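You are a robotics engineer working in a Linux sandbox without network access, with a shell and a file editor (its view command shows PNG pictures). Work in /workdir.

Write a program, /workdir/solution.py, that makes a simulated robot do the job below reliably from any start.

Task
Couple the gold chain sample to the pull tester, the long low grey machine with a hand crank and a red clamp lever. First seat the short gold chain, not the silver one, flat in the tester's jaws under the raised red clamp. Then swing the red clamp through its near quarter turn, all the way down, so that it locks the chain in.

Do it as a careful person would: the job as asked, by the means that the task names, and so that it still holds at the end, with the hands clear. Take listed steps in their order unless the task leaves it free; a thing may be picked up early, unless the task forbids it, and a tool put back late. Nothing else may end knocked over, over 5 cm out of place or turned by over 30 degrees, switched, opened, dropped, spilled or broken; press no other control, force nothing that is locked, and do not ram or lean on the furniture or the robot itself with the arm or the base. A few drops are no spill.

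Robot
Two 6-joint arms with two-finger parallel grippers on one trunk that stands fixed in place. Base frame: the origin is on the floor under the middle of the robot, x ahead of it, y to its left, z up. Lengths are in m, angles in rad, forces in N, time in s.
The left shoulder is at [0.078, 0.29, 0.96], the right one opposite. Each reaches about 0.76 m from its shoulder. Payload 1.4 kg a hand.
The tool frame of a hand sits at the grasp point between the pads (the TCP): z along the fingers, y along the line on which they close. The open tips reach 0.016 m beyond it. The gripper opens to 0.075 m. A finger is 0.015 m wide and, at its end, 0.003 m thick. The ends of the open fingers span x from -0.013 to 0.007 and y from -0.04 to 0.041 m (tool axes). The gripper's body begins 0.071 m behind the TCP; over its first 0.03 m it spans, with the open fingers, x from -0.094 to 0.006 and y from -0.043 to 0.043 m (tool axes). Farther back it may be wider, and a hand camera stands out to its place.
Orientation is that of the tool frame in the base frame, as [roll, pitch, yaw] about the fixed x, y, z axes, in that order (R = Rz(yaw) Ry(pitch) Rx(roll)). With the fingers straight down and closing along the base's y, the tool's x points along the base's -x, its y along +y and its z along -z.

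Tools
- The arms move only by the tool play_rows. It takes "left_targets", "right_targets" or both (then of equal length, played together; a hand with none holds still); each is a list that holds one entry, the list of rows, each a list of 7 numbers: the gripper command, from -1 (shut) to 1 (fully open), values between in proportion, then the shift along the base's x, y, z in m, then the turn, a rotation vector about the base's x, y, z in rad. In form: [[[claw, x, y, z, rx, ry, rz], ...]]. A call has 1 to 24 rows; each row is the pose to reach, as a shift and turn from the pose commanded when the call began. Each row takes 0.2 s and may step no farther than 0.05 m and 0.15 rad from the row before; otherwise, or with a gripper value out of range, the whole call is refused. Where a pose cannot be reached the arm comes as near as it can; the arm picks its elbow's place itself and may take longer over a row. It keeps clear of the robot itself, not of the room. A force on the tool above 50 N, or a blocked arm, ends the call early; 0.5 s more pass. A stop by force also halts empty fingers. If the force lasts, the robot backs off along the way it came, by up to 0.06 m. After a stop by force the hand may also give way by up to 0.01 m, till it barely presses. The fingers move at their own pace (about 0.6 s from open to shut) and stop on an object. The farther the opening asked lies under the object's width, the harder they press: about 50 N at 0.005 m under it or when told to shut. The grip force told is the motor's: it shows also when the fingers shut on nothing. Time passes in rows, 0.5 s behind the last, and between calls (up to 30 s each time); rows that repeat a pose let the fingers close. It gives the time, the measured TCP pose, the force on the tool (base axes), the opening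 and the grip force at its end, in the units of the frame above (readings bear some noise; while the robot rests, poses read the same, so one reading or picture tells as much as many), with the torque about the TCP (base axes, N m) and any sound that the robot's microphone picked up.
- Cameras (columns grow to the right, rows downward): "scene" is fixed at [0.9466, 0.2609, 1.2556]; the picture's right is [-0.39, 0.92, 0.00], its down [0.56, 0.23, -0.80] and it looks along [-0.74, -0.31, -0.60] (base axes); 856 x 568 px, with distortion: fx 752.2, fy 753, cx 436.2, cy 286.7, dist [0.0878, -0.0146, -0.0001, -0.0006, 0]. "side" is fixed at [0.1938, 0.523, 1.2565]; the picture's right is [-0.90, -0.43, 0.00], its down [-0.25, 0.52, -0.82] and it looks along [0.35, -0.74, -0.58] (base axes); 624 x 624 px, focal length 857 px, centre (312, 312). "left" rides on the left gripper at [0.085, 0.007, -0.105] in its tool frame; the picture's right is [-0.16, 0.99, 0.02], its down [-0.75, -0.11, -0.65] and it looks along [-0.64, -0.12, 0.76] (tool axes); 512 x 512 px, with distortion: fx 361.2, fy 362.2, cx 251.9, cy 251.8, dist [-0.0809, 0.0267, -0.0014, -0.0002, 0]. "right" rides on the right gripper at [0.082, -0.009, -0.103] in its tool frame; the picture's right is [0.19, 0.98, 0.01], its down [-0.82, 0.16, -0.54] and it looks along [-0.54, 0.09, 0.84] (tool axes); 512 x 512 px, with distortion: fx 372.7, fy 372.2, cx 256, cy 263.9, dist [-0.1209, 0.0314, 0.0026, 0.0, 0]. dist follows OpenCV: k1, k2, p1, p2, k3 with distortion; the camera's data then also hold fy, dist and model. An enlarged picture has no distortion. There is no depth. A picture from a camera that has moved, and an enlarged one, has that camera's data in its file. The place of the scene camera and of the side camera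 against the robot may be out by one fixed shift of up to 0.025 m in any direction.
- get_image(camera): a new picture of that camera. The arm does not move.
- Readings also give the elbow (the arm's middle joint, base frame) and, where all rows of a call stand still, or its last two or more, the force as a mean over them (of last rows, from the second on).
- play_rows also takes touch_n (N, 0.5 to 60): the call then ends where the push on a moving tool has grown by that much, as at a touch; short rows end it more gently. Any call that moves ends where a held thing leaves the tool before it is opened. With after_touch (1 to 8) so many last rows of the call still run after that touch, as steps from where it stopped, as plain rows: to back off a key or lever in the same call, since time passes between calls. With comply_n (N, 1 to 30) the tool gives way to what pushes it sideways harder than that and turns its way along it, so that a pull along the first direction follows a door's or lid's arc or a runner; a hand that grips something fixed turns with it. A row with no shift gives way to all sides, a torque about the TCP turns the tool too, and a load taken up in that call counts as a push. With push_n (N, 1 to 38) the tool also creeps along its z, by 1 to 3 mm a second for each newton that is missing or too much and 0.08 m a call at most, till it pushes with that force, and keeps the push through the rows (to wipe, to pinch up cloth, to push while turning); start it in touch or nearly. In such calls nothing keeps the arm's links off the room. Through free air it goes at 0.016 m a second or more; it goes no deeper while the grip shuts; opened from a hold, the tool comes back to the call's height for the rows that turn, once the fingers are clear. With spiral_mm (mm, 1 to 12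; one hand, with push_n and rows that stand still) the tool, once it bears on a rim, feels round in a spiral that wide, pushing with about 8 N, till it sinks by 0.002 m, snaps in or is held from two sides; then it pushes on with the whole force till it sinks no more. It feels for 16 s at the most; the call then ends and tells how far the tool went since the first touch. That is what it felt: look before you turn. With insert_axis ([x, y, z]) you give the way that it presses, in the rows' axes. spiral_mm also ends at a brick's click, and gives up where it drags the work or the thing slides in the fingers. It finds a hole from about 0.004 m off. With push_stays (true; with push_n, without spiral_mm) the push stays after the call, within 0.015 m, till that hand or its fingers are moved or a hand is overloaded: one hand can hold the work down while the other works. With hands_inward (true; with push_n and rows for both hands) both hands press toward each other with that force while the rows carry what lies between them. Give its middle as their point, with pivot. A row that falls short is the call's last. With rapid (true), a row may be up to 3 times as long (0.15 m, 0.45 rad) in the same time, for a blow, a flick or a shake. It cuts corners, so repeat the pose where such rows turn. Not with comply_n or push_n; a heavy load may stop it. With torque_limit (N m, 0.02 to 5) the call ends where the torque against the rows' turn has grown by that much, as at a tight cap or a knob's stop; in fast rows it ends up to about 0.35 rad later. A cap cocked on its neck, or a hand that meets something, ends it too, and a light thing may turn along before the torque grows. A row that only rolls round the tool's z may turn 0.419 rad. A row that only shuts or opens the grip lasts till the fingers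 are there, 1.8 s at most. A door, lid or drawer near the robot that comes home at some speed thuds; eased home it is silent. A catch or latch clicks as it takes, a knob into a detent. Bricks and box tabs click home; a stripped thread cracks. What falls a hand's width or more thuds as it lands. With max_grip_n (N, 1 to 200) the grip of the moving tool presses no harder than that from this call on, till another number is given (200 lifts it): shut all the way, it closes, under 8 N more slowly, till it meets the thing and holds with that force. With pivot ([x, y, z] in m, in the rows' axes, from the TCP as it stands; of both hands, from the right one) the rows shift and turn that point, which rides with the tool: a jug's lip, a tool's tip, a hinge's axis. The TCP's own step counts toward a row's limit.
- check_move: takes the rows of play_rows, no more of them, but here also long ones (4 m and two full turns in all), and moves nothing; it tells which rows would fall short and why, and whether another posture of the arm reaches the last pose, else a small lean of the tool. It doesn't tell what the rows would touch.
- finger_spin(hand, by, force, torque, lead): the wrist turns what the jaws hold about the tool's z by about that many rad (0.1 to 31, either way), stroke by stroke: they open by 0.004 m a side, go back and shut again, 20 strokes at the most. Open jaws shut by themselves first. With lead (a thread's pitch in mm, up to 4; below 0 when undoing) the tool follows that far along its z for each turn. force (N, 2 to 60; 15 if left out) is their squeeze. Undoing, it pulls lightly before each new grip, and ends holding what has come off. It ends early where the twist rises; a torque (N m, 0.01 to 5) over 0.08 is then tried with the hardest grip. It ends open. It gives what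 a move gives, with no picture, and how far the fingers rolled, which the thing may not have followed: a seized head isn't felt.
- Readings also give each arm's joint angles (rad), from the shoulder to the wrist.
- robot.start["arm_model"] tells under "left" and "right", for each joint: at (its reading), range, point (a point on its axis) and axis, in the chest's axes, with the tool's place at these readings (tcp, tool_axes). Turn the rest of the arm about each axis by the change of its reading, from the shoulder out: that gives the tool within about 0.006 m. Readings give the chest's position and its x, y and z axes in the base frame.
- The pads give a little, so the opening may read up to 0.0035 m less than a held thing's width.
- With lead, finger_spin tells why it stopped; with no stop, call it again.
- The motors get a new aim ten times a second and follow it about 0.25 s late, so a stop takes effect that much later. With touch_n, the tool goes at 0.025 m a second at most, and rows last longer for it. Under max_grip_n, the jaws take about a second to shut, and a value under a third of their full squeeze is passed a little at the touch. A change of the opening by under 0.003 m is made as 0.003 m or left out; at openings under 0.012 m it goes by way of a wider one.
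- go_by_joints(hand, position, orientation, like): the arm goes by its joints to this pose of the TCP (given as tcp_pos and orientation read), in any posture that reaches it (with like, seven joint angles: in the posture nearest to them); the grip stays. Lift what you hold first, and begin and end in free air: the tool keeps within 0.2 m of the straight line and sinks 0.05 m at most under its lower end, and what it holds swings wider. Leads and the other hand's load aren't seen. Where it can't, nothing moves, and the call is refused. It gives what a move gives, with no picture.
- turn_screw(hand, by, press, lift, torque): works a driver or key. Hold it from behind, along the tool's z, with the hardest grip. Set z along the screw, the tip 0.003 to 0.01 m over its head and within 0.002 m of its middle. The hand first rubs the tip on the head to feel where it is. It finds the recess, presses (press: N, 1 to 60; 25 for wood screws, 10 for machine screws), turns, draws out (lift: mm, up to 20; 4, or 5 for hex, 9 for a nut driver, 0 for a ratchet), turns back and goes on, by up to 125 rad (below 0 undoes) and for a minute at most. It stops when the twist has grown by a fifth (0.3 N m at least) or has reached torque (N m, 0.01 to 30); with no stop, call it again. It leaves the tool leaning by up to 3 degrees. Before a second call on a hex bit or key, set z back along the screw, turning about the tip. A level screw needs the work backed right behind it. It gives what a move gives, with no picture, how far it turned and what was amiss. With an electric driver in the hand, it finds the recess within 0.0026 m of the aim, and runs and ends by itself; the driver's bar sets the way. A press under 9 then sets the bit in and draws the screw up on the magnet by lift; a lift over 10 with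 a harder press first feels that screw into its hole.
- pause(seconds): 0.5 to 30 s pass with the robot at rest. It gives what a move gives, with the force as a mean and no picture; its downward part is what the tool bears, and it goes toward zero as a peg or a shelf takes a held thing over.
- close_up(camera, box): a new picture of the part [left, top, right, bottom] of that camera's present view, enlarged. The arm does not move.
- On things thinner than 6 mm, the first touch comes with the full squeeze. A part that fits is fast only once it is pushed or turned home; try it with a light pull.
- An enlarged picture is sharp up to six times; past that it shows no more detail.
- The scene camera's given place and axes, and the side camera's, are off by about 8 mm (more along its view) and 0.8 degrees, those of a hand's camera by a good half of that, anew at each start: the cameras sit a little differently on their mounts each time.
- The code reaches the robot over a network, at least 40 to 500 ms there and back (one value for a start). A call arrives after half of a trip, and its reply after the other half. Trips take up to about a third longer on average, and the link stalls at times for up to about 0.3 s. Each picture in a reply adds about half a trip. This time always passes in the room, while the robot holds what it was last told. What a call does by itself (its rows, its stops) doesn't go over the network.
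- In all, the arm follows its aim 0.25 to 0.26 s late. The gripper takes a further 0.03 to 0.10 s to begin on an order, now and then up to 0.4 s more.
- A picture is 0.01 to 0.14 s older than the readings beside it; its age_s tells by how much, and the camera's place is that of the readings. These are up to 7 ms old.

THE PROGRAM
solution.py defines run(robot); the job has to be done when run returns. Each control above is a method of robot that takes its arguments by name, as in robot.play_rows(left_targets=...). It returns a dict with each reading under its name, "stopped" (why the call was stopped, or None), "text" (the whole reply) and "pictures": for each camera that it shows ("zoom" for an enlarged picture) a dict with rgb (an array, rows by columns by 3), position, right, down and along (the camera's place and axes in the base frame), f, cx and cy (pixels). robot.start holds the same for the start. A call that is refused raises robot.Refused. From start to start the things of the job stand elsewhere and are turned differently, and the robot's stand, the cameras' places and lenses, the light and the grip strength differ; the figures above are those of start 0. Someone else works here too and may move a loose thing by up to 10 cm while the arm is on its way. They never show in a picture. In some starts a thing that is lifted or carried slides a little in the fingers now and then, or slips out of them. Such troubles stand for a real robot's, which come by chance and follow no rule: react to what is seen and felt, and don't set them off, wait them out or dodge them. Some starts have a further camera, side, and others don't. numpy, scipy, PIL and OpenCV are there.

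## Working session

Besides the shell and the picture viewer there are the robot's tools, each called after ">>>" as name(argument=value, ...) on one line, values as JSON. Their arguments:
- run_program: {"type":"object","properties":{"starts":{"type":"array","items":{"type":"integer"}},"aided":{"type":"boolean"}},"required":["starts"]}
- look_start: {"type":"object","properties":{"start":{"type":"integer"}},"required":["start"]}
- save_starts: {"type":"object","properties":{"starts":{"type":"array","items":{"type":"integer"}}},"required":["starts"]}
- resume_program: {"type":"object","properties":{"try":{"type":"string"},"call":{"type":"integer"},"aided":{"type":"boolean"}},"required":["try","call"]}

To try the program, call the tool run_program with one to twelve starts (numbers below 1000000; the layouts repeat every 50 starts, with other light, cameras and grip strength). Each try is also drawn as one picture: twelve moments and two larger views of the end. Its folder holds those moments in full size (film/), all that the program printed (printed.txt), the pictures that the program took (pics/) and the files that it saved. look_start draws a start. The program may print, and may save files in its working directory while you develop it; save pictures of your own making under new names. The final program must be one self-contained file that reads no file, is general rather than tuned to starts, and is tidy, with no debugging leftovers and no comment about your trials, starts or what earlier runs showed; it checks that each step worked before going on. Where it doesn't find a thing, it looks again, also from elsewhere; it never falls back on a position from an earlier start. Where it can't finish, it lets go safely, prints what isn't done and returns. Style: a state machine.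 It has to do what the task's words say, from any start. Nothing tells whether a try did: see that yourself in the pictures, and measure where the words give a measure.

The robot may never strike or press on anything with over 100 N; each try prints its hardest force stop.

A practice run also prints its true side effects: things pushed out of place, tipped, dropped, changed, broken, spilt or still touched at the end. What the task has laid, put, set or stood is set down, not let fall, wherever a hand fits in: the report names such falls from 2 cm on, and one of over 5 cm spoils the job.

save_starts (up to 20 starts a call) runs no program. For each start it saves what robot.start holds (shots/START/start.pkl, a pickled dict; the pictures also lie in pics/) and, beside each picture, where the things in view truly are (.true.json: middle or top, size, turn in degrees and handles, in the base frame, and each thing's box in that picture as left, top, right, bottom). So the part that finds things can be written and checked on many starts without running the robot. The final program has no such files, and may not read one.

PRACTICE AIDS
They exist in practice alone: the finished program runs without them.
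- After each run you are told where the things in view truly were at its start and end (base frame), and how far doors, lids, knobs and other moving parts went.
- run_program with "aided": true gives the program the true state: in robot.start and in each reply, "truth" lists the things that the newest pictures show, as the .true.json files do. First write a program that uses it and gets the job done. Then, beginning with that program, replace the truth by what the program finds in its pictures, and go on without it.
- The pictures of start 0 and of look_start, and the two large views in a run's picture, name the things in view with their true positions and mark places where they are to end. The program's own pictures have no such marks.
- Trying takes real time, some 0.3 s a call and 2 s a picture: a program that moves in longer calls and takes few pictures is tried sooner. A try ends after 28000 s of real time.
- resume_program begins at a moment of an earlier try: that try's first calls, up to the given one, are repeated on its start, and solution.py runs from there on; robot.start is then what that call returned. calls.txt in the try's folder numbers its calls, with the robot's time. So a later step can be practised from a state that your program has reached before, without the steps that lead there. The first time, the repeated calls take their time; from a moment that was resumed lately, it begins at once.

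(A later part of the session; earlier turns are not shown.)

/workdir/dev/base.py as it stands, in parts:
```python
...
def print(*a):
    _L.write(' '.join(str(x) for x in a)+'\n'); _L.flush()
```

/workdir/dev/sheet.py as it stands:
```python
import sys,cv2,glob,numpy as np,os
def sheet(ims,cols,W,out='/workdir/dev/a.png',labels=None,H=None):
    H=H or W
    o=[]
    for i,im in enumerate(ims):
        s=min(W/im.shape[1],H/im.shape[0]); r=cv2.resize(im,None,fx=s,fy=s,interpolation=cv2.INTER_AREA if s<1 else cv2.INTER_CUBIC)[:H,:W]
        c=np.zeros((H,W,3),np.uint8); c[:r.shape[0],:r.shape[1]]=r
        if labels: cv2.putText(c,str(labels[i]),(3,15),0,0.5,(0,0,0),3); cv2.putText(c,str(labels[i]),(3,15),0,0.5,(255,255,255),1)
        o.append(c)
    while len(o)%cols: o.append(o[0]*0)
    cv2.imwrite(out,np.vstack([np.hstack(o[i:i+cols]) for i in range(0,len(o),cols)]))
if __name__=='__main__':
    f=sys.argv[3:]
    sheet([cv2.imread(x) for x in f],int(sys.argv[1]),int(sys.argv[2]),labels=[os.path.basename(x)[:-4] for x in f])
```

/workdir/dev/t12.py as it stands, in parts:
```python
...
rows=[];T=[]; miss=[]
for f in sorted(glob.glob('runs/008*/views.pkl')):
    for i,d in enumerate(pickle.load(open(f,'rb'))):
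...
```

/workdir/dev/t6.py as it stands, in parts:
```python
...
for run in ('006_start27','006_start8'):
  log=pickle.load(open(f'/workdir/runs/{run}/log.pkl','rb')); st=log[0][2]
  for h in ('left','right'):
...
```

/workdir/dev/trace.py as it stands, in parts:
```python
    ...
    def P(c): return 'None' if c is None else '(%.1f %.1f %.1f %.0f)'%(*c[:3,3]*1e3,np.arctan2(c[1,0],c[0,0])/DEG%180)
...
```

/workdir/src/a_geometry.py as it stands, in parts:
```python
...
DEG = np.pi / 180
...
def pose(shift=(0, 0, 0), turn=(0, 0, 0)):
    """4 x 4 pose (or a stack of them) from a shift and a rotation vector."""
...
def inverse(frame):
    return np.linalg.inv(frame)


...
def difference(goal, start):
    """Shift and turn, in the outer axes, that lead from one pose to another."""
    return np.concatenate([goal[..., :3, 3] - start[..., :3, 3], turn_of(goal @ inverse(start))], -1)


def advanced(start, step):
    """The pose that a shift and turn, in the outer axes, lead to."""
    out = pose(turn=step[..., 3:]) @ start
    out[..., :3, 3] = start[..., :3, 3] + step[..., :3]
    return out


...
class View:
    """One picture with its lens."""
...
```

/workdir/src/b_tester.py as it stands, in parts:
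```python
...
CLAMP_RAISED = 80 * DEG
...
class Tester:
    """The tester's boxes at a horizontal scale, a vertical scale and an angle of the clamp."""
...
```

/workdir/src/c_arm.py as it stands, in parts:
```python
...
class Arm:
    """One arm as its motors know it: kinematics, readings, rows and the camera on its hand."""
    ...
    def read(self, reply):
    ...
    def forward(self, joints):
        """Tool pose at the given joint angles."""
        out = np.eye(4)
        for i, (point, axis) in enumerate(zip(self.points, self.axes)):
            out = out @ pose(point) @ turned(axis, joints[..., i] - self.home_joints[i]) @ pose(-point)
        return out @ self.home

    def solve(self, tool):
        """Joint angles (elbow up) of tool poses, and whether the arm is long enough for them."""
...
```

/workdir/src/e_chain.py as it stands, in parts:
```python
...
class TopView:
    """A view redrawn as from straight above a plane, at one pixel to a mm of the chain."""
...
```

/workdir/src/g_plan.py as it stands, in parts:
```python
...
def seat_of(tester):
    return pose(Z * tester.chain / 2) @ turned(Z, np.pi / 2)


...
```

>>> run_program(starts=[0,18,25], aided=true)

```text
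start 0: the program ran to its end; ended at 434 s after 238 calls; force stops 1, the hardest at 50 N; side effects: none; picture: runs/009_start0/film.png
truly, at the start (base frame, m): chain test length middle [0.479, 0.109, 0.655], turned 18.0 degrees; pull tester jaws top [0.609, 0.021, 0.696], turned -87.0 degrees; pull tester clamp middle [0.638, 0.022, 0.765], turned to 80.0 degrees (shut 0.0, open 80.0); pull tester crank middle [0.622, -0.183, 0.705], turned to 0.0 degrees (shut 0.0, open 360.0); pull tester power switch middle [0.616, 0.102, 0.743], turned to -0.0 degrees (shut 0.0, open 24.0)
truly, at the end (base frame, m): chain test length middle [0.611, 0.018, 0.699], turned -87.0 degrees; pull tester jaws top [0.609, 0.021, 0.696], turned -87.0 degrees; pull tester clamp middle [0.59, 0.02, 0.714], turned to 0.2 degrees (shut 0.0, open 80.0)
truly, parts that move: pull tester clamp turns from 0 (shut) to 80 (open) degrees: 80 at the start, -0 to 80 on the way, 0.2 at the end; pull tester crank turns from 0 (shut) to 360 (open) degrees: 0 at the start, 0 to 0 on the way, 0 at the end; pull tester power switch turns from 0 (shut) to 24 (open) degrees: -0 at the start, -0 to -0 on the way, -0 at the end; nickel tester power switch turns from 0 (shut) to 24 (open) degrees: -0 at the start, -0 to -0 on the way, -0 at the end; nickel tester test button slides from 0 (shut) to 4 (open) mm: -0 at the start, -0 to -0 on the way, -0 at the end; nickel tester lid turns from 0 (shut) to 85 (open) degrees: -0 at the start, -0 to -0 on the way, -0 at the end
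Setback in swing_clamp: the left hand was stopped.
Setback in find_chain: the gold chain is not to be seen.
Setback in find_chain: the gold chain is not to be seen.
Setback in find_chain: the gold chain is not to be seen.
Setback in find_chain: the gold chain is not to be seen.
Setback in find_chain: the gold chain is not to be seen.
Setback in find_chain: the gold chain is not to be seen.
Setback in find_chain: the gold chain is not to be seen.
Not done: the gold chain lies in the jaws, but the clamp is not seen to be down.

start 18: the program ran to its end; ended at 494 s after 296 calls; force stops 0; side effects: none; picture: runs/009_start18/film.png
truly, at the start (base frame, m): chain test length middle [0.461, 0.196, 0.786], turned 97.0 degrees; pull tester jaws top [0.688, -0.137, 0.832], turned -88.0 degrees; pull tester clamp middle [0.72, -0.136, 0.907], turned to 80.0 degrees (shut 0.0, open 80.0); chain test length middle [0.541, 0.417, 0.786], turned -88.0 degrees; green pass tub middle [0.59, -0.55, 0.807], turned -84.0 degrees; nickel tester power switch middle [0.625, 0.572, 0.88], turned to -0.0 degrees (shut 0.0, open 24.0); pull tester power switch middle [0.699, -0.049, 0.885], turned to -0.0 degrees (shut 0.0, open 24.0); nickel tester test button middle [0.628, 0.624, 0.884], slid to -0.0 (shut 0.0, open 0.004); magnifying glass middle [0.791, 0.332, 0.792], turned -67.0 degrees
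truly, at the end (base frame, m): chain test length middle [0.689, -0.14, 0.835], turned 91.0 degrees; pull tester jaws top [0.688, -0.137, 0.832], turned -88.0 degrees; pull tester clamp middle [0.675, -0.138, 0.876], turned to 25.2 degrees (shut 0.0, open 80.0); chain test length middle [0.541, 0.417, 0.786], turned -88.0 degrees; nickel tester power switch middle [0.625, 0.572, 0.88], turned to -0.0 degrees (shut 0.0, open 24.0)
truly, parts that move: pull tester clamp turns from 0 (shut) to 80 (open) degrees: 80 at the start, 25.2 to 80 on the way, 25.2 at the end; nickel tester power switch turns from 0 (shut) to 24 (open) degrees: -0 at the start, -0 to -0 on the way, -0 at the end; pull tester power switch turns from 0 (shut) to 24 (open) degrees: -0 at the start, -0 to -0 on the way, -0 at the end; nickel tester test button slides from 0 (shut) to 4 (open) mm: -0 at the start, -0 to -0 on the way, -0 at the end; pull tester crank turns from 0 (shut) to 360 (open) degrees: 0 at the start, 0 to 0 on the way, 0 at the end
Setback in check_chain: the gold chain is not where it was laid.
Setback in check_clamp: the clamp is not to be seen.
Setback in find_chain: the gold chain is not to be seen.
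Setback in find_chain: the gold chain is not to be seen.
Setback in find_chain: the gold chain is not to be seen.
Setback in find_chain: the gold chain is not to be seen.
Setback in find_chain: the gold chain is not to be seen.
Setback in find_chain: the gold chain is not to be seen.
Not done: the gold chain lies in the jaws, but the clamp is not seen to be down.

start 25: the program ran to its end; ended at 420 s after 238 calls; force stops 0; side effects: none; picture: runs/009_start25/film.png
truly, at the start (base frame, m): chain test length middle [0.45, 0.09, 0.779], turned 122.0 degrees; pull tester jaws top [0.63, -0.086, 0.825], turned -96.0 degrees; pull tester clamp middle [0.661, -0.089, 0.901], turned to 80.0 degrees (shut 0.0, open 80.0); pull tester crank middle [0.611, -0.307, 0.836], turned to 0.0 degrees (shut 0.0, open 360.0); chain test length middle [0.591, 0.362, 0.779], turned -96.0 degrees; green pass tub middle [0.503, -0.594, 0.804], turned -116.0 degrees; pull tester power switch middle [0.652, 0.001, 0.878], turned to -0.0 degrees (shut 0.0, open 24.0)
truly, at the end (base frame, m): chain test length middle [0.634, -0.089, 0.829], turned -96.0 degrees; pull tester jaws top [0.63, -0.086, 0.825], turned -96.0 degrees; pull tester clamp middle [0.61, -0.084, 0.846], turned to 0.1 degrees (shut 0.0, open 80.0); pull tester crank middle [0.611, -0.307, 0.836], turned to 0.0 degrees (shut 0.0, open 360.0); green pass tub middle [0.503, -0.594, 0.804], turned -116.0 degrees
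truly, parts that move: pull tester clamp turns from 0 (shut) to 80 (open) degrees: 80 at the start, 0 to 80 on the way, 0.1 at the end; pull tester crank turns from 0 (shut) to 360 (open) degrees: 0 at the start, 0 to 0 on the way, 0 at the end; pull tester power switch turns from 0 (shut) to 24 (open) degrees: -0 at the start, -0 to -0 on the way, -0 at the end; nickel tester power switch turns from 0 (shut) to 24 (open) degrees: -0 at the start, -0 to -0 on the way, -0 at the end; nickel tester test button slides from 0 (shut) to 4 (open) mm: -0 at the start, -0 to -0 on the way, -0 at the end
Setback in reach_chain: the gold chain is no longer where it was seen.
Setback in check_clamp: the clamp is not to be seen.
Setback in grip_handle: the clamp is not to be seen.
Setback in find_chain: the gold chain is not to be seen.
Setback in find_chain: the gold chain is not to be seen.
Setback in find_chain: the gold chain is not to be seen.
Setback in find_chain: the gold chain is not to be seen.
Setback in find_chain: the gold chain is not to be seen.
Not done: the gold chain is neither seated in the jaws nor clamped.
```

```bash
cd /workdir && for d in runs/009*; do echo "== $d"; sed 's/  */ /g' $d/dbg.txt | cut -c1-260; done
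```

```text
== runs/009_start0
find_tester t6 c3 l tip[-276.2 401.4 413.2] op75.2 chainNone TRUE (-125.0 95.3 -41.1 15) h6
 spot_chain v0 lock1 (-125.5 96.3 -40.9 15)
 spot_chain v1 lock1 (-126.4 96.3 -41.1 15)
find_chain t13 c8 l tip[-132.8 118.1 69.2] op75.2 chain(-126.4 96.3 -41.1 15) TRUE (-125.0 95.3 -41.1 15) h6
 judge_chain plan l 0.58 pitch 10 off 0 roll 0 -> 25 at (0.0 0.0 5.2 90)
 spot_chain v2 lock1 (-125.0 95.8 -41.1 15)
 spot_chain v3 lock1 (-125.1 96.1 -41.1 16)
reach_chain t18 c12 l tip[-123.1 95. -17.1] op31.6 chain(-125.1 96.1 -41.1 16) TRUE (-125.0 95.3 -41.1 15) h6
 touch_down [-0.2 0.6 1.3 0.2 0.4 0.1] F[-1.4 -0.7 6.1] strain 9.4
pick_chain t27 c18 l tip[-127.3 97.6 -11.6] op11.2 chain(-127.3 97.6 -8.6 16) TRUE (-128.9 96.5 -11.1 16) h6
 gauge_load v4 lock1 None slid -2.6 (-130.0 96.8 -9.6 16) TRUE (-128.9 96.5 -11.1 16) h6
carry_chain t34 c21 l tip[-20.8 -2.8 52.1] op11.2 chain(-22.1 -0.2 54.8 90) TRUE (-24.0 -2.2 52.9 90) h11
 gauge_load v5 lock1 None slid -2.6 (-24.3 -1.1 53.3 90) TRUE (-24.0 -2.2 52.9 90) h11
 touch_down [ 3. -1.4 1.1 -0.3 -0.5 -0. ] F[-5.4 2.9 3.7] strain 11.8
 gauge_load v6 lock1 None slid -2.6 (-0.2 -1.6 6.8 90) TRUE (0.0 -2.4 5.9 90) h11
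 touch_down [ 1.9 -2. 2.6 -0.3 -0.3 -0. ] F[-0.7 -0.3 0.8] strain 11.9
 gauge_load v7 lock1 None slid -2.6 (-0.7 -0.9 7.5 90) TRUE (0.0 -2.4 6.9 90) h11
 touch_down [ 0.8 -0.6 1.8 -0.2 -0.1 0. ] F[-7.4 5.5 3.6] strain 11.2
 gauge_load v8 lock1 None slid -3.5 (-2.9 -0.9 7.3 90) TRUE (-3.0 -2.3 5.9 90) h11
lay_chain t58 c42 l tip[-25.2 -3.9 53.6] op21.2 chain(-2.5 -0.7 7.0 90) TRUE (2.0 -2.5 2.9 90) h6
 spot_chain v9 lock1 (1.0 -2.8 2.7 90)
check_chain t58 c43 l tip[-24.9 -1.4 51.5] op21.2 chain(1.0 -2.8 2.7 90) TRUE (2.0 -2.5 2.9 90) h6
 read_clamp True lock1 81.0
grip_handle t73 c53 l tip[40.8 0. 85. ] op57.2 chain(1.0 -2.8 2.7 90) TRUE (2.0 -2.5 2.9 90) h6
 !! play_rows stopped in row 1 (left hand): the force on the tool passed its limit at 50 N (the readings are from after the stop); the commanded pose is now the measured one time: 95.9 left_tcp_pos: [0.5578, 0.0082, 0.7298] left_orientation: [3.018, 0.873, -3.
XX swing_clamp Setback('the left hand was stopped') t96 c78 l tip[-38.6 1.2 11.3] op57.6 chain(1.0 -2.8 2.7 90) TRUE (2.0 -2.5 2.9 90) h6
recover t100 c81 l tip[-75.3 -4.5 31.5] op72.8 chain(1.0 -2.8 2.7 90) TRUE (2.0 -2.5 2.9 90) h6
 spot_chain v10 lock1 None
 spot_chain v11 lock1 None
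 spot_chain v12 lock1 (242.0 -111.4 -41.0 0)
 spot_chain v13 lock1 None
 spot_chain v14 lock1 None
 spot_chain v15 lock1 None
 spot_chain v16 lock0 None
 spot_chain v17 lock1 None
 spot_chain v18 lock1 None
 spot_chain v19 lock1 None
XX find_chain Setback('the gold chain is not to be seen') t147 c106 r tip[-84.4 -15.3 82.8] op75.2 chainNone TRUE (2.0 -2.5 2.9 90) h6
recover t147 c106 r tip[-84.4 -15.3 82.8] op75.2 chainNone TRUE (2.0 -2.5 2.9 90) h6
 spot_chain v20 lock1 None
 spot_chain v21 lock1 None
 spot_chain v22 lock1 None
 spot_chain v23 lock1 None
 spot_chain v24 lock1 None
 spot_chain v25 lock0 None
 spot_chain v26 lock1 None
 spot_chain v27 lock1 None
 spot_chain v28 lock1 None
XX find_chain Setback('the gold chain is not to be seen') t196 c128 r tip[-80. -16. 81.1] op75.2 chainNone TRUE (2.0 -2.5 2.9 90) h6
recover t196 c128 r tip[-80. -16. 81.1] op75.2 chainNone TRUE (2.0 -2.5 2.9 90) h6
 spot_chain v29 lock1 None
 spot_chain v30 lock1 (244.3 -111.4 -41.1 0)
 spot_chain v31 lock1 None
 spot_chain v32 lock1 None
 spot_chain v33 lock1 None
 spot_chain v34 lock0 None
 spot_chain v35 lock1 None
 spot_chain v36 lock1 None
 spot_chain v37 lock1 None
XX find_chain Setback('the gold chain is not to be seen') t242 c150 r tip[-80.6 -16.1 81.2] op75.2 chainNone TRUE (2.0 -2.5 2.9 90) h6
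recover t242 c150 r tip[-80.6 -16.1 81.2] op75.2 chainNone TRUE (2.0 -2.5 2.9 90) h6
 spot_chain v38 lock1 None
 spot_chain v39 lock1 (243.3 -111.4 -41.2 0)
 spot_chain v40 lock1 None
 spot_chain v41 lock1 None
 spot_chain v42 lock1 None
 spot_chain v43 lock0 None
 spot_chain v44 lock1 None
 spot_chain v45 lock1 None
 spot_chain v46 lock1 None
XX find_chain Setback('the gold chain is not to be seen') t289 c172 r tip[-81.5 -17.1 80.5] op75.2 chainNone TRUE (2.0 -2.5 2.9 90) h6
recover t289 c172 r tip[-81.5 -17.1 80.5] op75.2 chainNone TRUE (2.0 -2.5 2.9 90) h6
 spot_chain v47 lock1 None
 spot_chain v48 lock1 None
 spot_chain v49 lock1 None
 spot_chain v50 lock1 None
 spot_chain v51 lock1 None
 spot_chain v52 lock0 None
 spot_chain v53 lock1 None
 spot_chain v54 lock1 None
 spot_chain v55 lock1 None
XX find_chain Setback('the gold chain is not to be seen') t335 c194 r tip[-81.1 -16.5 82.4] op75.2 chainNone TRUE (2.0 -2.5 2.9 90) h6
recover t335 c194 r tip[-81.1 -16.5 82.4] op75.2 chainNone TRUE (2.0 -2.5 2.9 90) h6
 spot_chain v56 lock1 None
 spot_chain v57 lock1 None
 spot_chain v58 lock1 None
 spot_chain v59 lock1 None
 spot_chain v60 lock1 None
 spot_chain v61 lock0 None
 spot_chain v62 lock1 None
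 spot_chain v63 lock1 None
 spot_chain v64 lock1 None
XX find_chain Setback('the gold chain is not to be seen') t382 c216 r tip[-81.7 -17.2 82.1] op75.2 chainNone TRUE (2.0 -2.5 2.9 90) h6
recover t382 c216 r tip[-81.7 -17.2 82.1] op75.2 chainNone TRUE (2.0 -2.5 2.9 90) h6
 spot_chain v65 lock1 None
 spot_chain v66 lock1 None
 spot_chain v67 lock1 None
 spot_chain v68 lock1 None
 spot_chain v69 lock1 None
 spot_chain v70 lock0 None
 spot_chain v71 lock1 None
 spot_chain v72 lock1 None
 spot_chain v73 lock1 None
XX find_chain Setback('the gold chain is not to be seen') t428 c238 r tip[-82.3 -16.2 81.4] op75.2 chainNone TRUE (2.0 -2.5 2.9 90) h6
finish t434 c239 r tip[-309.6 -406.7 417.9] op75.2 chainNone TRUE (2.0 -2.5 2.9 90) h6
heard [(75, 'heard: click')]
== runs/009_start18
find_tester t5 c3 l tip[-374.6 568.6 264.3] op75.0 chainNone TRUE (-216.6 340.0 -46.4 95) h6
 spot_chain v0 lock1 None
 spot_chain v1 lock1 None
 spot_chain v2 lock1 (-222.2 344.5 -46.7 94)
 spot_chain v3 lock0 (-223.2 343.5 -46.7 93)
find_chain t24 c13 l tip[-247.4 350.3 60.1] op75.0 chain(-223.2 343.5 -46.7 93) TRUE (-216.6 340.0 -46.4 95) h6
 judge_chain plan l 0.70 pitch 0 off 0 roll 0 -> 0 at (-238.7 180.0 -46.7 120)
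 spot_chain v4 lock0 (-221.6 343.9 -46.5 95)
 spot_chain v5 lock0 (-222.1 344.2 -46.5 96)
reach_chain t40 c19 l tip[-219.4 342.4 -23.4] op32.3 chain(-222.1 344.2 -46.5 96) TRUE (-216.6 340.0 -46.4 95) h6
 touch_down [ 0.3 0.2 1.8 -0.2 -0.2 0.2] F[-1.9 0.3 5. ] strain 10.9
pick_chain t50 c25 l tip[-224.6 344.1 -15.9] op12.4 chain(-224.6 344.1 -12.9 96) TRUE (-218.6 340.0 -16.4 96) h7
 gauge_load v6 lock0 None slid 0.0 (-224.6 344.1 -12.9 96) TRUE (-218.6 340.0 -16.4 96) h7
carry_chain t57 c28 l tip[-236.4 181.6 3.8] op12.4 chain(-236.4 181.6 6.8 120) TRUE (-232.6 178.4 4.6 121) h6
 gauge_load v7 lock0 None slid -10.3 (-241.6 190.5 6.8 120) TRUE (-232.6 178.4 4.6 121) h6
 touch_down [ 1. -1. 2.6 -0.1 -0.2 -0.1] F[ 2.1 -0.8 3.9] strain 12.1
 gauge_load v8 lock0 None slid -22.7 (-243.9 189.7 -44.2 120) TRUE (-228.9 168.3 -46.4 120) h6
 touch_down [ 2.1 -0.2 4.5 -0.4 -0.7 0.2] F[ 3.6 -2.9 3.6] strain 14.1
 gauge_load v9 lock0 None slid -25.1 (-237.8 181.9 -42.5 120) TRUE (-226.2 159.2 -46.4 121) h7
lay_chain t75 c43 l tip[-227.4 161.2 3.4] op21.5 chain(-236.6 179.7 -42.5 120) TRUE (-226.2 159.2 -46.4 121) h6
 spot_chain v10 lock0 None
XX check_chain Setback('the gold chain is not where it was laid') t75 c44 l tip[-227.4 161.2 3.4] op21.5 chain(-236.6 179.7 -42.5 120) TRUE (-226.2 159.2 -46.4 121) h6
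recover t75 c44 l tip[-227.4 161.2 3.4] op21.5 chain(-236.6 179.7 -42.5 120) TRUE (-226.2 159.2 -46.4 121) h6
 spot_chain v11 lock1 (-231.3 160.7 -46.5 123)
 spot_chain v12 lock1 (-232.2 162.4 -46.5 123)
find_chain t83 c49 l tip[-277.5 172.8 50.9] op74.6 chain(-232.2 162.4 -46.5 123) TRUE (-226.2 159.2 -46.4 121) h6
 judge_chain plan r 0.70 pitch 0 off 0 roll 0 -> 30 at (0.0 0.0 5.9 90)
 spot_chain v13 lock0 (-229.0 158.5 -46.5 122)
 spot_chain v14 lock0 (-226.9 155.8 -46.5 121)
reach_chain t97 c55 r tip[-227.4 161.2 -20.7] op32.2 chain(-226.9 155.8 -46.5 121) TRUE (-226.2 159.2 -46.4 121) h6
 touch_down [ 0.6 1. 3.4 0.4 -0.5 0.1] F[4. 5.4 4.4] strain 11.7
pick_chain t107 c61 r tip[-228. 155.9 -14.5] op12.4 chain(-228.0 155.9 -11.5 121) TRUE (-226.2 158.2 -15.4 121) h6
 gauge_load v15 lock0 None slid -1.3 (-227.3 154.8 -11.5 121) TRUE (-226.2 158.2 -15.4 121) h6
carry_chain t118 c65 r tip[-23.3 0.2 52.3] op12.4 chain(-24.8 1.5 54.9 90) TRUE (-22.8 6.8 51.6 89) h14
 gauge_load v16 lock1 None slid -10.6 (-23.8 16.4 52.7 90) TRUE (-22.8 6.8 51.6 89) h14
 touch_down [-0.3 0.6 2. 0.2 -0. 0.1] F[-8.7 -2.3 2.1] strain 11.8
 gauge_load v17 lock1 None slid -3.4 (-3.8 -7.1 8.0 90) TRUE (-3.2 -8.8 6.6 89) h13
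 touch_down [-0.4 0.3 2.1 0. 0.2 0. ] F[-3.6 -1.6 2.4] strain 12.3
 gauge_load v18 lock1 None slid -4.8 (-4.2 0.0 7.8 90) TRUE (-3.1 -3.8 6.6 89) h13
lay_chain t137 c80 r tip[-28.5 -5.9 52.6] op21.5 chain(-4.4 0.3 7.9 90) TRUE (0.9 -2.9 2.6 89) h6
 spot_chain v19 lock1 (-1.0 -3.1 3.0 90)
check_chain t137 c81 r tip[-28.7 -5.9 52.1] op21.5 chain(-1.0 -3.1 3.0 90) TRUE (0.9 -2.9 2.6 89) h6
 read_clamp True lock1 79.5
grip_handle t154 c91 r tip[45.7 -1.5 95.2] op61.7 chain(-1.0 -3.1 3.0 90) TRUE (0.9 -2.9 2.6 89) h6
swing_clamp t218 c154 r tip[-74.5 -2.9 62.8] op74.7 chain(-1.0 -3.1 3.0 90) TRUE (0.9 -2.9 2.6 89) h6
 swing_clamp 80/1 77/13 74/18 71/18 67/17 62/17 57/20 54/17 51/18 47/17 45/24 41/19 40/19 36/18 35/18 33/18 32/17 30/18 28/14 27/16 25/14 24/12 23/11 23/9 23/8 23/9 23/8 23/8 23/8 23/9 23/8 23/8 23/9 23/8 23/8 23/8 23/8 23/8 23/8 23/8 23/8 23/8 23/8 23/8 23/9 
 read_clamp False lock0 23.0
XX check_clamp Setback('the clamp is not to be seen') t218 c155 r tip[-75.1 -3.6 63.7] op74.7 chain(-1.0 -3.1 3.0 90) TRUE (0.9 -2.9 2.6 89) h6
recover t222 c156 r tip[-123.2 -6.1 66.7] op74.7 chain(-1.0 -3.1 3.0 90) TRUE (0.9 -2.9 2.6 89) h6
 spot_chain v20 lock1 None
 spot_chain v21 lock1 None
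 spot_chain v22 lock1 None
 spot_chain v23 lock1 None
 spot_chain v24 lock1 None
 spot_chain v25 lock1 None
 spot_chain v26 lock0 None
 spot_chain v27 lock0 None
 spot_chain v28 lock1 (0.0 -2.3 3.0 96)
 spot_chain v29 lock1 None
 spot_chain v30 lock1 None
XX find_chain Setback('the gold chain is not to be seen') t270 c182 r tip[-113.3 -11.4 53.8] op74.7 chainNone TRUE (0.9 -2.9 2.6 89) h6
recover t270 c182 r tip[-113.3 -11.4 53.8] op74.7 chainNone TRUE (0.9 -2.9 2.6 89) h6
 spot_chain v31 lock1 None
 spot_chain v32 lock1 None
 spot_chain v33 lock1 None
 spot_chain v34 lock1 None
 spot_chain v35 lock1 None
 spot_chain v36 lock0 None
 spot_chain v37 lock0 None
 spot_chain v38 lock1 None
 spot_chain v39 lock1 None
XX find_chain Setback('the gold chain is not to be seen') t312 c204 r tip[-118. -11.5 53.2] op74.7 chainNone TRUE (0.9 -2.9 2.6 89) h6
recover t312 c204 r tip[-118. -11.5 53.2] op74.7 chainNone TRUE (0.9 -2.9 2.6 89) h6
 spot_chain v40 lock1 None
 spot_chain v41 lock1 None
 spot_chain v42 lock1 None
 spot_chain v43 lock1 None
 spot_chain v44 lock1 None
 spot_chain v45 lock0 None
 spot_chain v46 lock0 None
 spot_chain v47 lock1 None
 spot_chain v48 lock1 None
XX find_chain Setback('the gold chain is not to be seen') t355 c226 r tip[-117.1 -11.7 52.4] op74.7 chainNone TRUE (0.9 -2.9 2.6 89) h6
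recover t355 c226 r tip[-117.1 -11.7 52.4] op74.7 chainNone TRUE (0.9 -2.9 2.6 89) h6
 spot_chain v49 lock1 None
 spot_chain v50 lock1 None
 spot_chain v51 lock1 None
 spot_chain v52 lock1 None
 spot_chain v53 lock1 None
 spot_chain v54 lock0 None
 spot_chain v55 lock0 None
 spot_chain v56 lock1 (0.5 -2.4 3.0 95)
 spot_chain v57 lock1 None
 spot_chain v58 lock1 None
XX find_chain Setback('the gold chain is not to be seen') t400 c250 r tip[-112.1 -10.4 54.5] op74.7 chainNone TRUE (0.9 -2.9 2.6 89) h6
recover t400 c250 r tip[-112.1 -10.4 54.5] op74.7 chainNone TRUE (0.9 -2.9 2.6 89) h6
 spot_chain v59 lock1 None
 spot_chain v60 lock1 None
 spot_chain v61 lock1 None
 spot_chain v62 lock1 None
 spot_chain v63 lock1 None
 spot_chain v64 lock0 None
 spot_chain v65 lock0 None
 spot_chain v66 lock1 None
 spot_chain v67 lock1 None
XX find_chain Setback('the gold chain is not to be seen') t443 c272 r tip[-115.9 -12.7 51.4] op74.7 chainNone TRUE (0.9 -2.9 2.6 89) h6
recover t443 c272 r tip[-115.9 -12.7 51.4] op74.7 chainNone TRUE (0.9 -2.9 2.6 89) h6
 spot_chain v68 lock1 None
 spot_chain v69 lock1 None
 spot_chain v70 lock1 None
 spot_chain v71 lock1 None
 spot_chain v72 lock1 None
 spot_chain v73 lock0 None
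 spot_chain v74 lock0 None
 spot_chain v75 lock1 (0.1 -2.8 3.0 95)
 spot_chain v76 lock1 None
 spot_chain v77 lock1 None
XX find_chain Setback('the gold chain is not to be seen') t489 c296 r tip[-113.3 -10.5 54.1] op74.7 chainNone TRUE (0.9 -2.9 2.6 89) h6
finish t494 c297 r tip[-385.9 -258.1 283.9] op74.7 chainNone TRUE (0.9 -2.9 2.6 89) h6
heard []
== runs/009_start25
find_tester t7 c3 l tip[-361.5 428.5 270.9] op75.0 chainNone TRUE (-196.5 157.0 -46.4 128) h6
 spot_chain v0 lock1 (-197.8 158.0 -46.4 129)
 spot_chain v1 lock1 (-196.1 155.0 -46.3 127)
find_chain t13 c7 l tip[-212.4 166.9 46.8] op75.0 chain(-196.1 155.0 -46.3 127) TRUE (-196.5 157.0 -46.4 128) h6
 judge_chain plan r 1.04 pitch 0 off 0 roll 10 -> 20 at (0.0 0.0 5.1 90)
 spot_chain v2 lock0 None
XX reach_chain Setback('the gold chain is no longer where it was seen') t21 c10 r tip[-200.1 148.1 4. ] op32.5 chain(-196.1 155.0 -46.3 127) TRUE (-196.1 132.9 -46.4 129) h6
recover t21 c10 r tip[-200.1 148.1 4. ] op32.5 chain(-196.1 155.0 -46.3 127) TRUE (-196.1 132.9 -46.4 129) h6
 spot_chain v3 lock0 (-193.8 119.6 -46.3 130)
 spot_chain v4 lock1 (-198.0 97.0 -46.2 131)
find_chain t31 c15 r tip[-199.9 80.3 58.8] op75.0 chain(-198.0 97.0 -46.2 131) TRUE (-196.9 91.6 -46.4 129) h6
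 judge_chain plan r 0.50 pitch 0 off 0 roll 0 -> 20 at (0.0 0.0 5.1 90)
 spot_chain v5 lock0 (-195.9 103.6 -46.2 132)
 spot_chain v6 lock0 (-195.1 102.2 -46.2 132)
reach_chain t40 c19 r tip[-193.3 102.4 -22.5] op31.9 chain(-195.1 102.2 -46.2 132) TRUE (-196.9 91.6 -46.4 129) h6
 touch_down [-0.5 -0. -6.2 -0.1 -0.1 0.2] F[-0.1 -0.8 3.1] strain 11.0
pick_chain t53 c27 r tip[-193.9 100.8 -11.8] op12.5 chain(-193.9 100.8 -8.8 131) TRUE (-195.9 90.7 -4.4 129) h7
 gauge_load v7 lock0 None slid 2.1 (-195.2 102.3 -8.8 131) TRUE (-195.9 90.7 -4.4 129) h7
carry_chain t63 c30 r tip[-18.9 4.9 44.5] op12.3 chain(-19.9 2.9 47.3 91) TRUE (-24.3 3.4 49.6 89) h13
 gauge_load v8 lock1 None slid 2.0 (-24.8 4.3 50.9 89) TRUE (-24.3 3.4 49.6 89) h13
 touch_down [ 1.4 0.2 0.8 0.1 -0.2 0.2] F[-1.3 -0.2 2.1] strain 9.1
 gauge_load v9 lock1 None slid -0.0 (0.9 2.1 7.1 90) TRUE (1.3 -1.1 6.6 90) h11
 touch_down [ 3.3 1.2 0.8 0.4 -0.9 0.1] F[-6.4 -1.9 0.9] strain 13.1
 gauge_load v10 lock1 None slid -2.1 (2.9 2.2 6.6 90) TRUE (3.5 -2.8 6.6 90) h11
 touch_down [ 3.9 2.4 1.7 0.4 -1.2 0.2] F[5.7 2.7 3.6] strain 11.7
 gauge_load v11 lock1 None slid -1.2 (2.4 0.5 6.6 90) TRUE (2.5 -2.9 6.6 90) h11
lay_chain t93 c54 r tip[-13.5 -3.3 53.9] op21.5 chain(1.4 2.5 6.9 90) TRUE (4.5 -2.7 3.6 90) h7
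 spot_chain v12 lock1 (3.8 -3.1 3.1 89)
check_chain t93 c55 r tip[-12.7 -5.9 52.8] op21.5 chain(3.8 -3.1 3.1 89) TRUE (4.5 -2.7 3.6 90) h7
 read_clamp True lock1 79.5
grip_handle t109 c65 r tip[43.8 -2.7 91.3] op62.1 chain(3.8 -3.1 3.1 89) TRUE (4.5 -2.7 3.6 90) h7
swing_clamp t140 c91 r tip[-79.9 2. 38.4] op75.0 chain(3.8 -3.1 3.1 89) TRUE (4.5 -2.7 3.6 90) h7
 swing_clamp 80/3 76/17 75/15 72/16 68/13 64/13 59/14 55/14 52/12 47/12 44/8 41/11 39/11 36/13 34/8 32/9 29/5 26/7 21/9 19/10 16/15 -5/9* -7/33* -8/36*
 read_clamp False lock0 -7.6
XX check_clamp Setback('the clamp is not to be seen') t140 c92 r tip[-80.8 3.4 40. ] op75.0 chain(3.8 -3.1 3.1 89) TRUE (4.5 -2.7 3.6 90) h7
recover t140 c92 r tip[-80.8 3.4 40. ] op75.0 chain(3.8 -3.1 3.1 89) TRUE (4.5 -2.7 3.6 90) h7
 spot_chain v13 lock1 None
 spot_chain v14 lock1 None
 spot_chain v15 lock1 None
 spot_chain v16 lock1 None
 spot_chain v17 lock1 None
 spot_chain v18 lock1 None
 spot_chain v19 lock0 None
 spot_chain v20 lock1 None
 spot_chain v21 lock1 (7.2 -16.5 3.1 90)
 spot_chain v22 lock1 (4.8 -14.8 3.1 88)
find_chain t185 c116 r tip[-38.9 -37.8 108.3] op75.0 chain(4.8 -14.8 3.1 88) TRUE (4.5 -2.7 3.6 90) h7
 read_clamp False lock0 -7.6
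XX grip_handle Setback('the clamp is not to be seen') t188 c118 r tip[-80.3 -1.6 31.4] op75.0 chain(4.8 -14.8 3.1 88) TRUE (4.5 -2.7 3.6 90) h7
recover t188 c118 r tip[-80.3 -1.6 31.4] op75.0 chain(4.8 -14.8 3.1 88) TRUE (4.5 -2.7 3.6 90) h7
 spot_chain v23 lock1 None
 spot_chain v24 lock1 None
 spot_chain v25 lock1 None
 spot_chain v26 lock1 None
 spot_chain v27 lock1 None
 spot_chain v28 lock1 None
 spot_chain v29 lock0 None
 spot_chain v30 lock1 None
 spot_chain v31 lock1 None
 spot_chain v32 lock1 None
XX find_chain Setback('the gold chain is not to be seen') t233 c142 r tip[-82.4 -33. 77.3] op75.0 chain(4.8 -14.8 3.1 88) TRUE (4.5 -2.7 3.6 90) h7
recover t233 c142 r tip[-82.4 -33. 77.3] op75.0 chain(4.8 -14.8 3.1 88) TRUE (4.5 -2.7 3.6 90) h7
 spot_chain v33 lock1 None
 spot_chain v34 lock1 None
 spot_chain v35 lock1 None
 spot_chain v36 lock1 None
 spot_chain v37 lock1 None
 spot_chain v38 lock1 None
 spot_chain v39 lock0 None
 spot_chain v40 lock1 None
 spot_chain v41 lock1 None
 spot_chain v42 lock1 None
XX find_chain Setback('the gold chain is not to be seen') t278 c166 r tip[-82.9 -32.9 78. ] op75.0 chain(4.8 -14.8 3.1 88) TRUE (4.5 -2.7 3.6 90) h7
recover t278 c166 r tip[-82.9 -32.9 78. ] op75.0 chain(4.8 -14.8 3.1 88) TRUE (4.5 -2.7 3.6 90) h7
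 spot_chain v43 lock1 None
 spot_chain v44 lock1 None
 spot_chain v45 lock1 None
 spot_chain v46 lock1 None
 spot_chain v47 lock1 None
 spot_chain v48 lock1 None
 spot_chain v49 lock0 None
 spot_chain v50 lock1 None
 spot_chain v51 lock1 None
 spot_chain v52 lock1 None
XX find_chain Setback('the gold chain is not to be seen') t323 c190 r tip[-81.1 -32.7 77.2] op75.0 chain(4.8 -14.8 3.1 88) TRUE (4.5 -2.7 3.6 90) h7
recover t323 c190 r tip[-81.1 -32.7 77.2] op75.0 chain(4.8 -14.8 3.1 88) TRUE (4.5 -2.7 3.6 90) h7
 spot_chain v53 lock1 None
 spot_chain v54 lock1 None
 spot_chain v55 lock1 None
 spot_chain v56 lock1 None
 spot_chain v57 lock1 None
 spot_chain v58 lock1 None
 spot_chain v59 lock0 None
 spot_chain v60 lock1 None
 spot_chain v61 lock1 None
 spot_chain v62 lock1 None
XX find_chain Setback('the gold chain is not to be seen') t369 c214 r tip[-80.2 -31.5 78. ] op75.0 chain(4.8 -14.8 3.1 88) TRUE (4.5 -2.7 3.6 90) h7
recover t369 c214 r tip[-80.2 -31.5 78. ] op75.0 chain(4.8 -14.8 3.1 88) TRUE (4.5 -2.7 3.6 90) h7
 spot_chain v63 lock1 None
 spot_chain v64 lock1 None
 spot_chain v65 lock1 None
 spot_chain v66 lock1 None
 spot_chain v67 lock1 None
 spot_chain v68 lock1 None
 spot_chain v69 lock0 None
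 spot_chain v70 lock1 None
 spot_chain v71 lock1 None
 spot_chain v72 lock1 None
XX find_chain Setback('the gold chain is not to be seen') t415 c238 r tip[-81.7 -32.6 79.9] op75.0 chain(4.8 -14.8 3.1 88) TRUE (4.5 -2.7 3.6 90) h7
finish t419 c239 r tip[-272.6 -341.4 289.9] op75.0 chain(4.8 -14.8 3.1 88) TRUE (4.5 -2.7 3.6 90) h7
heard [(85, 'heard: click')]
```

```bash
cd /workdir && export OMP_NUM_THREADS=1 && cat > dev/lib.py <<'E'
import sys,pickle,time,glob
sys.path.insert(0,'/workdir/dev')
from sheet import sheet
exec(''.join(open(f).read() for f in sorted(glob.glob('/workdir/src/*.py'))))
np.set_printoptions(precision=2,suppress=True,linewidth=200)
class R: pass
def load(run):
    V=pickle.load(open(glob.glob(f'/workdir/runs/{run}')[-1]+'/views.pkl','rb'))
    for d in V:
        v=View.__new__(View); v.__dict__=d['view']; d['view']=v; d['tester']=Tester(*d['state'][4:6],d['clamp'])
    return V
def topim(P,k=3):
    a=np.clip(np.exp(P.colour)-15,0,255)[...,::-1]*(0.6+0.4*P.seen[...,None]); b=np.repeat(np.clip(P.texture*300,0,255)[...,None],3,2); b[P.seen==0]=(80,0,0)
    return cv2.resize(np.vstack([a,b]).astype(np.uint8),None,fx=k,fy=k,interpolation=cv2.INTER_NEAREST)
E
cat > dev/t13.py <<'E'
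from lib import *
V=load('009_start18'); ims=[]
for i in (6,7,8,10,15,16,17,18):
    d=V[i]; ims.append(d['view'].rgb[20:340,100:420,::-1].copy())
for i in (6,7,8,10,15,16,17,18):
    d=V[i]; pl=d.get('plane',pose([-.23,.162,d['tester'].bench+.003],[0,0,2.1])); P=TopView(d['view'],d['tester'],pl,(0.08,0.036)); ims.append(topim(P,2))
sheet(ims,4,320)
for run in ('007_start11','007_start27'):
    log=pickle.load(open(f'/workdir/runs/{run}/log.pkl','rb')); r=R(); r.start=log[0][2]; a=Arm(r,'right'); D=[];Tq=[]
    for n,k,rep in log[1:]:
        if n=='play_rows' and 'right_targets' in k:
            a.read(rep); a.command=advanced(a.command,np.array(k['right_targets'][0][-1][1:]))
            if 'out of reach' in rep['text']: a.command=a.pose.copy(); continue
            J=difference(a.forward(a.joints+1e-5*np.eye(6)),a.forward(a.joints))/1e-5
            Tq.append(J@np.r_[a.force,rep['right_wrist_torque']]); D.append(a.joints-a.solve(a.command)[0])
    D=np.array(D);Tq=np.array(Tq)
    for j in range(6):
        k,b=np.polyfit(D[:,j],Tq[:,j],1); print(run,j,'K %.1f b %.2f corr %.2f range %.1f %.1f'%(k,b,np.corrcoef(D[:,j],Tq[:,j])[0,1],Tq[:,j].min(),Tq[:,j].max()))
E
python dev/t13.py
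```

```text
007_start11 0 K 10.1 b 0.08 corr 0.15 range -0.6 0.9
007_start11 1 K 49.6 b -0.44 corr 0.68 range -5.0 2.3
007_start11 2 K 69.8 b -0.38 corr 0.71 range -3.9 3.1
007_start11 3 K 22.8 b 0.07 corr 0.50 range -2.8 2.8
007_start11 4 K 10.5 b -0.03 corr 0.42 range -0.4 0.4
007_start11 5 K 4.9 b 0.03 corr 0.40 range -0.3 0.3
007_start27 0 K 18.9 b 0.00 corr 0.22 range -1.0 1.0
007_start27 1 K 64.3 b -0.52 corr 0.85 range -8.0 1.5
007_start27 2 K 81.9 b 1.00 corr 0.62 range -2.9 3.2
007_start27 3 K 22.6 b 0.09 corr 0.55 range -1.6 3.0
007_start27 4 K 11.0 b -0.03 corr 0.76 range -0.3 1.1
007_start27 5 K 6.5 b -0.03 corr 0.58 range -0.5 0.3
```

View /workdir/dev/a.png

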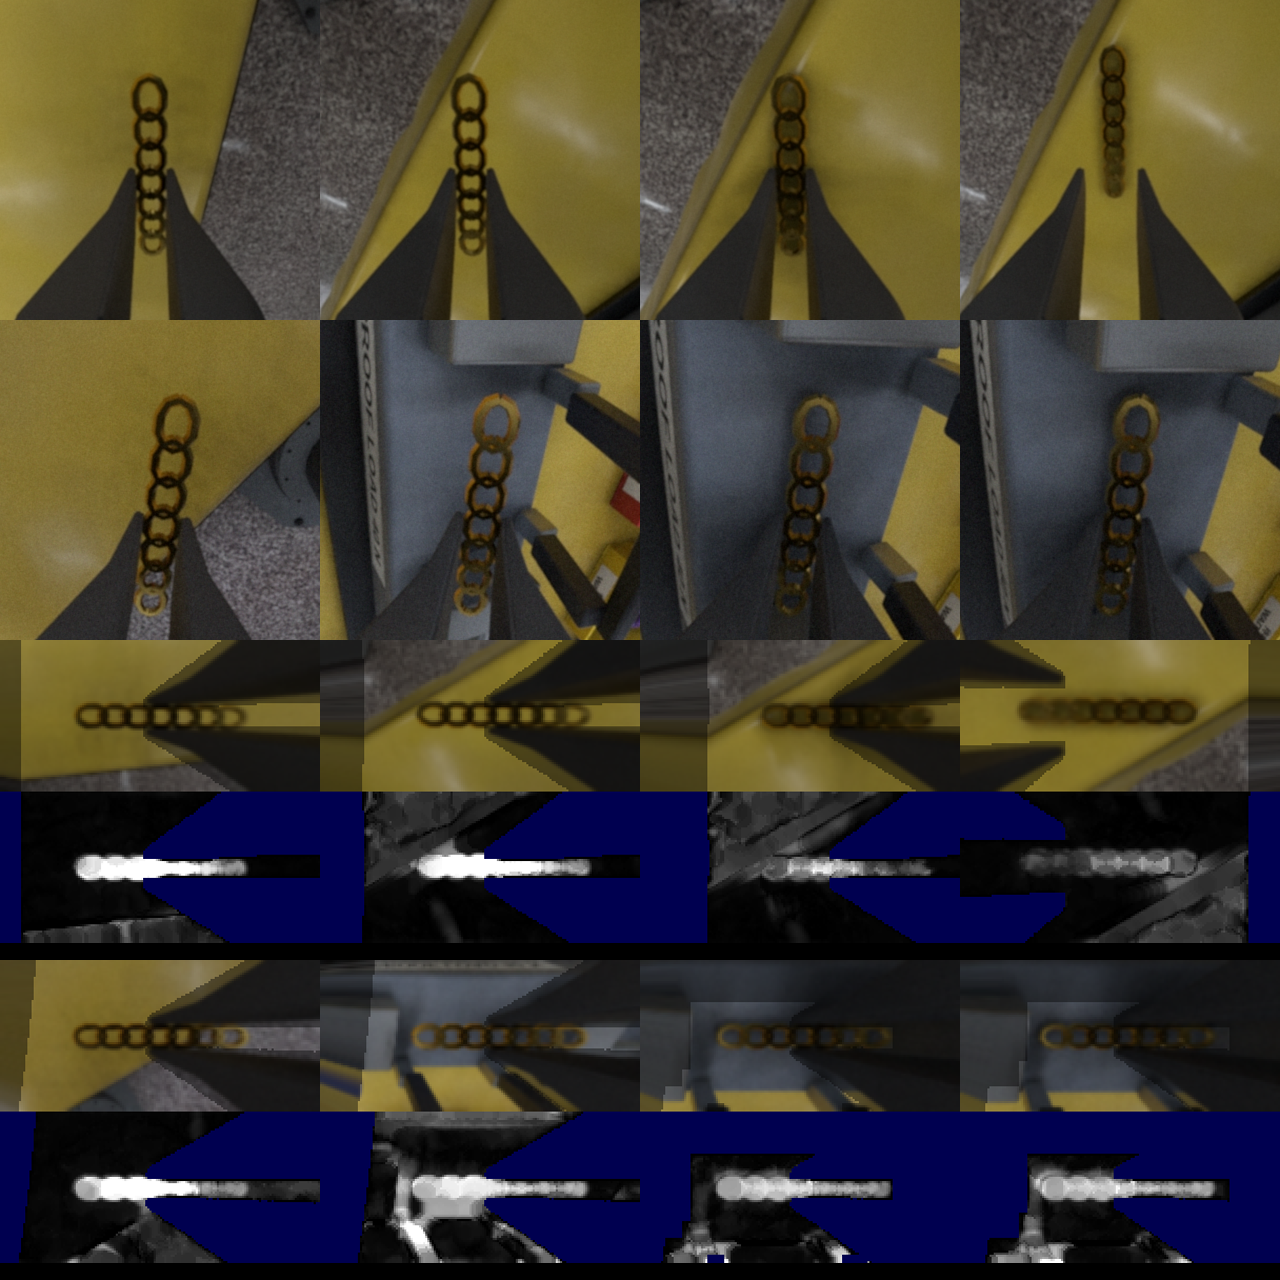

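```bash
cd /workdir && export OMP_NUM_THREADS=1 && cat > dev/t14.py <<'E'
from lib import *
def rings(P,r=5.2,eps=0.01,sg=0.8):
    gy,gx=np.gradient(P.colour,axis=(0,1)); g=gx+1j*gy
    T=cv2.GaussianBlur(np.dstack([(g**2).real.mean(2),(g**2).imag.mean(2),(abs(g)**2).mean(2)]).astype(np.float32),(0,0),sg)
    o=T[...,:2]/(T[...,2:]+eps**2)*P.seen[...,None]
    k=np.add.outer(1j*np.arange(-9,10),np.arange(-9,10)); w=np.exp(-0.5*((abs(k)-r)/1.5)**2); K=w*np.exp(2j*np.angle(k))/w.sum()
    return cv2.filter2D(o[...,0],-1,K.real)+cv2.filter2D(o[...,1],-1,K.imag)
ims=[]
def add(v,te,pl):
    P=TopView(v,te,pl,(0.08,0.024)); P.texture=np.maximum(rings(P),0)*1.3; ims.append(topim(P,2))
V=load('009_start18')
for i in (6,7,8,10,16,17,2,3):
    d=V[i]; pl=d.get('plane',d.get('result')); add(d['view'],d['tester'],pose([-.23,.162,d['tester'].bench+.003],[0,0,2.1]) if pl is None else pl)
for s,i in ((54,8),(71,8),(71,7),(74,5),(57,8),(59,4),(86,6),(80,6),(57,2),(86,3)):
    d=pickle.load(open(f'runs/008_start{s}/views.pkl','rb'))[i]
    v=View.__new__(View); v.__dict__=d['view']; t=d['t']; TF=pose(t[:3],[0,0,t[3]]); c=d['truth'][0]
    add(v,Tester(*d['state'][4:6],CLAMP_RAISED),inverse(TF)@pose(c['centre'],[0,0,c['yaw']*DEG]))
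V=load('009_start25')
for i in (21,12): d=V[i]; add(d['view'],d['tester'],seat_of(d['tester']))
sheet(ims,4,340,H=204)
E
python dev/t14.py
```

```text
(no output)
```

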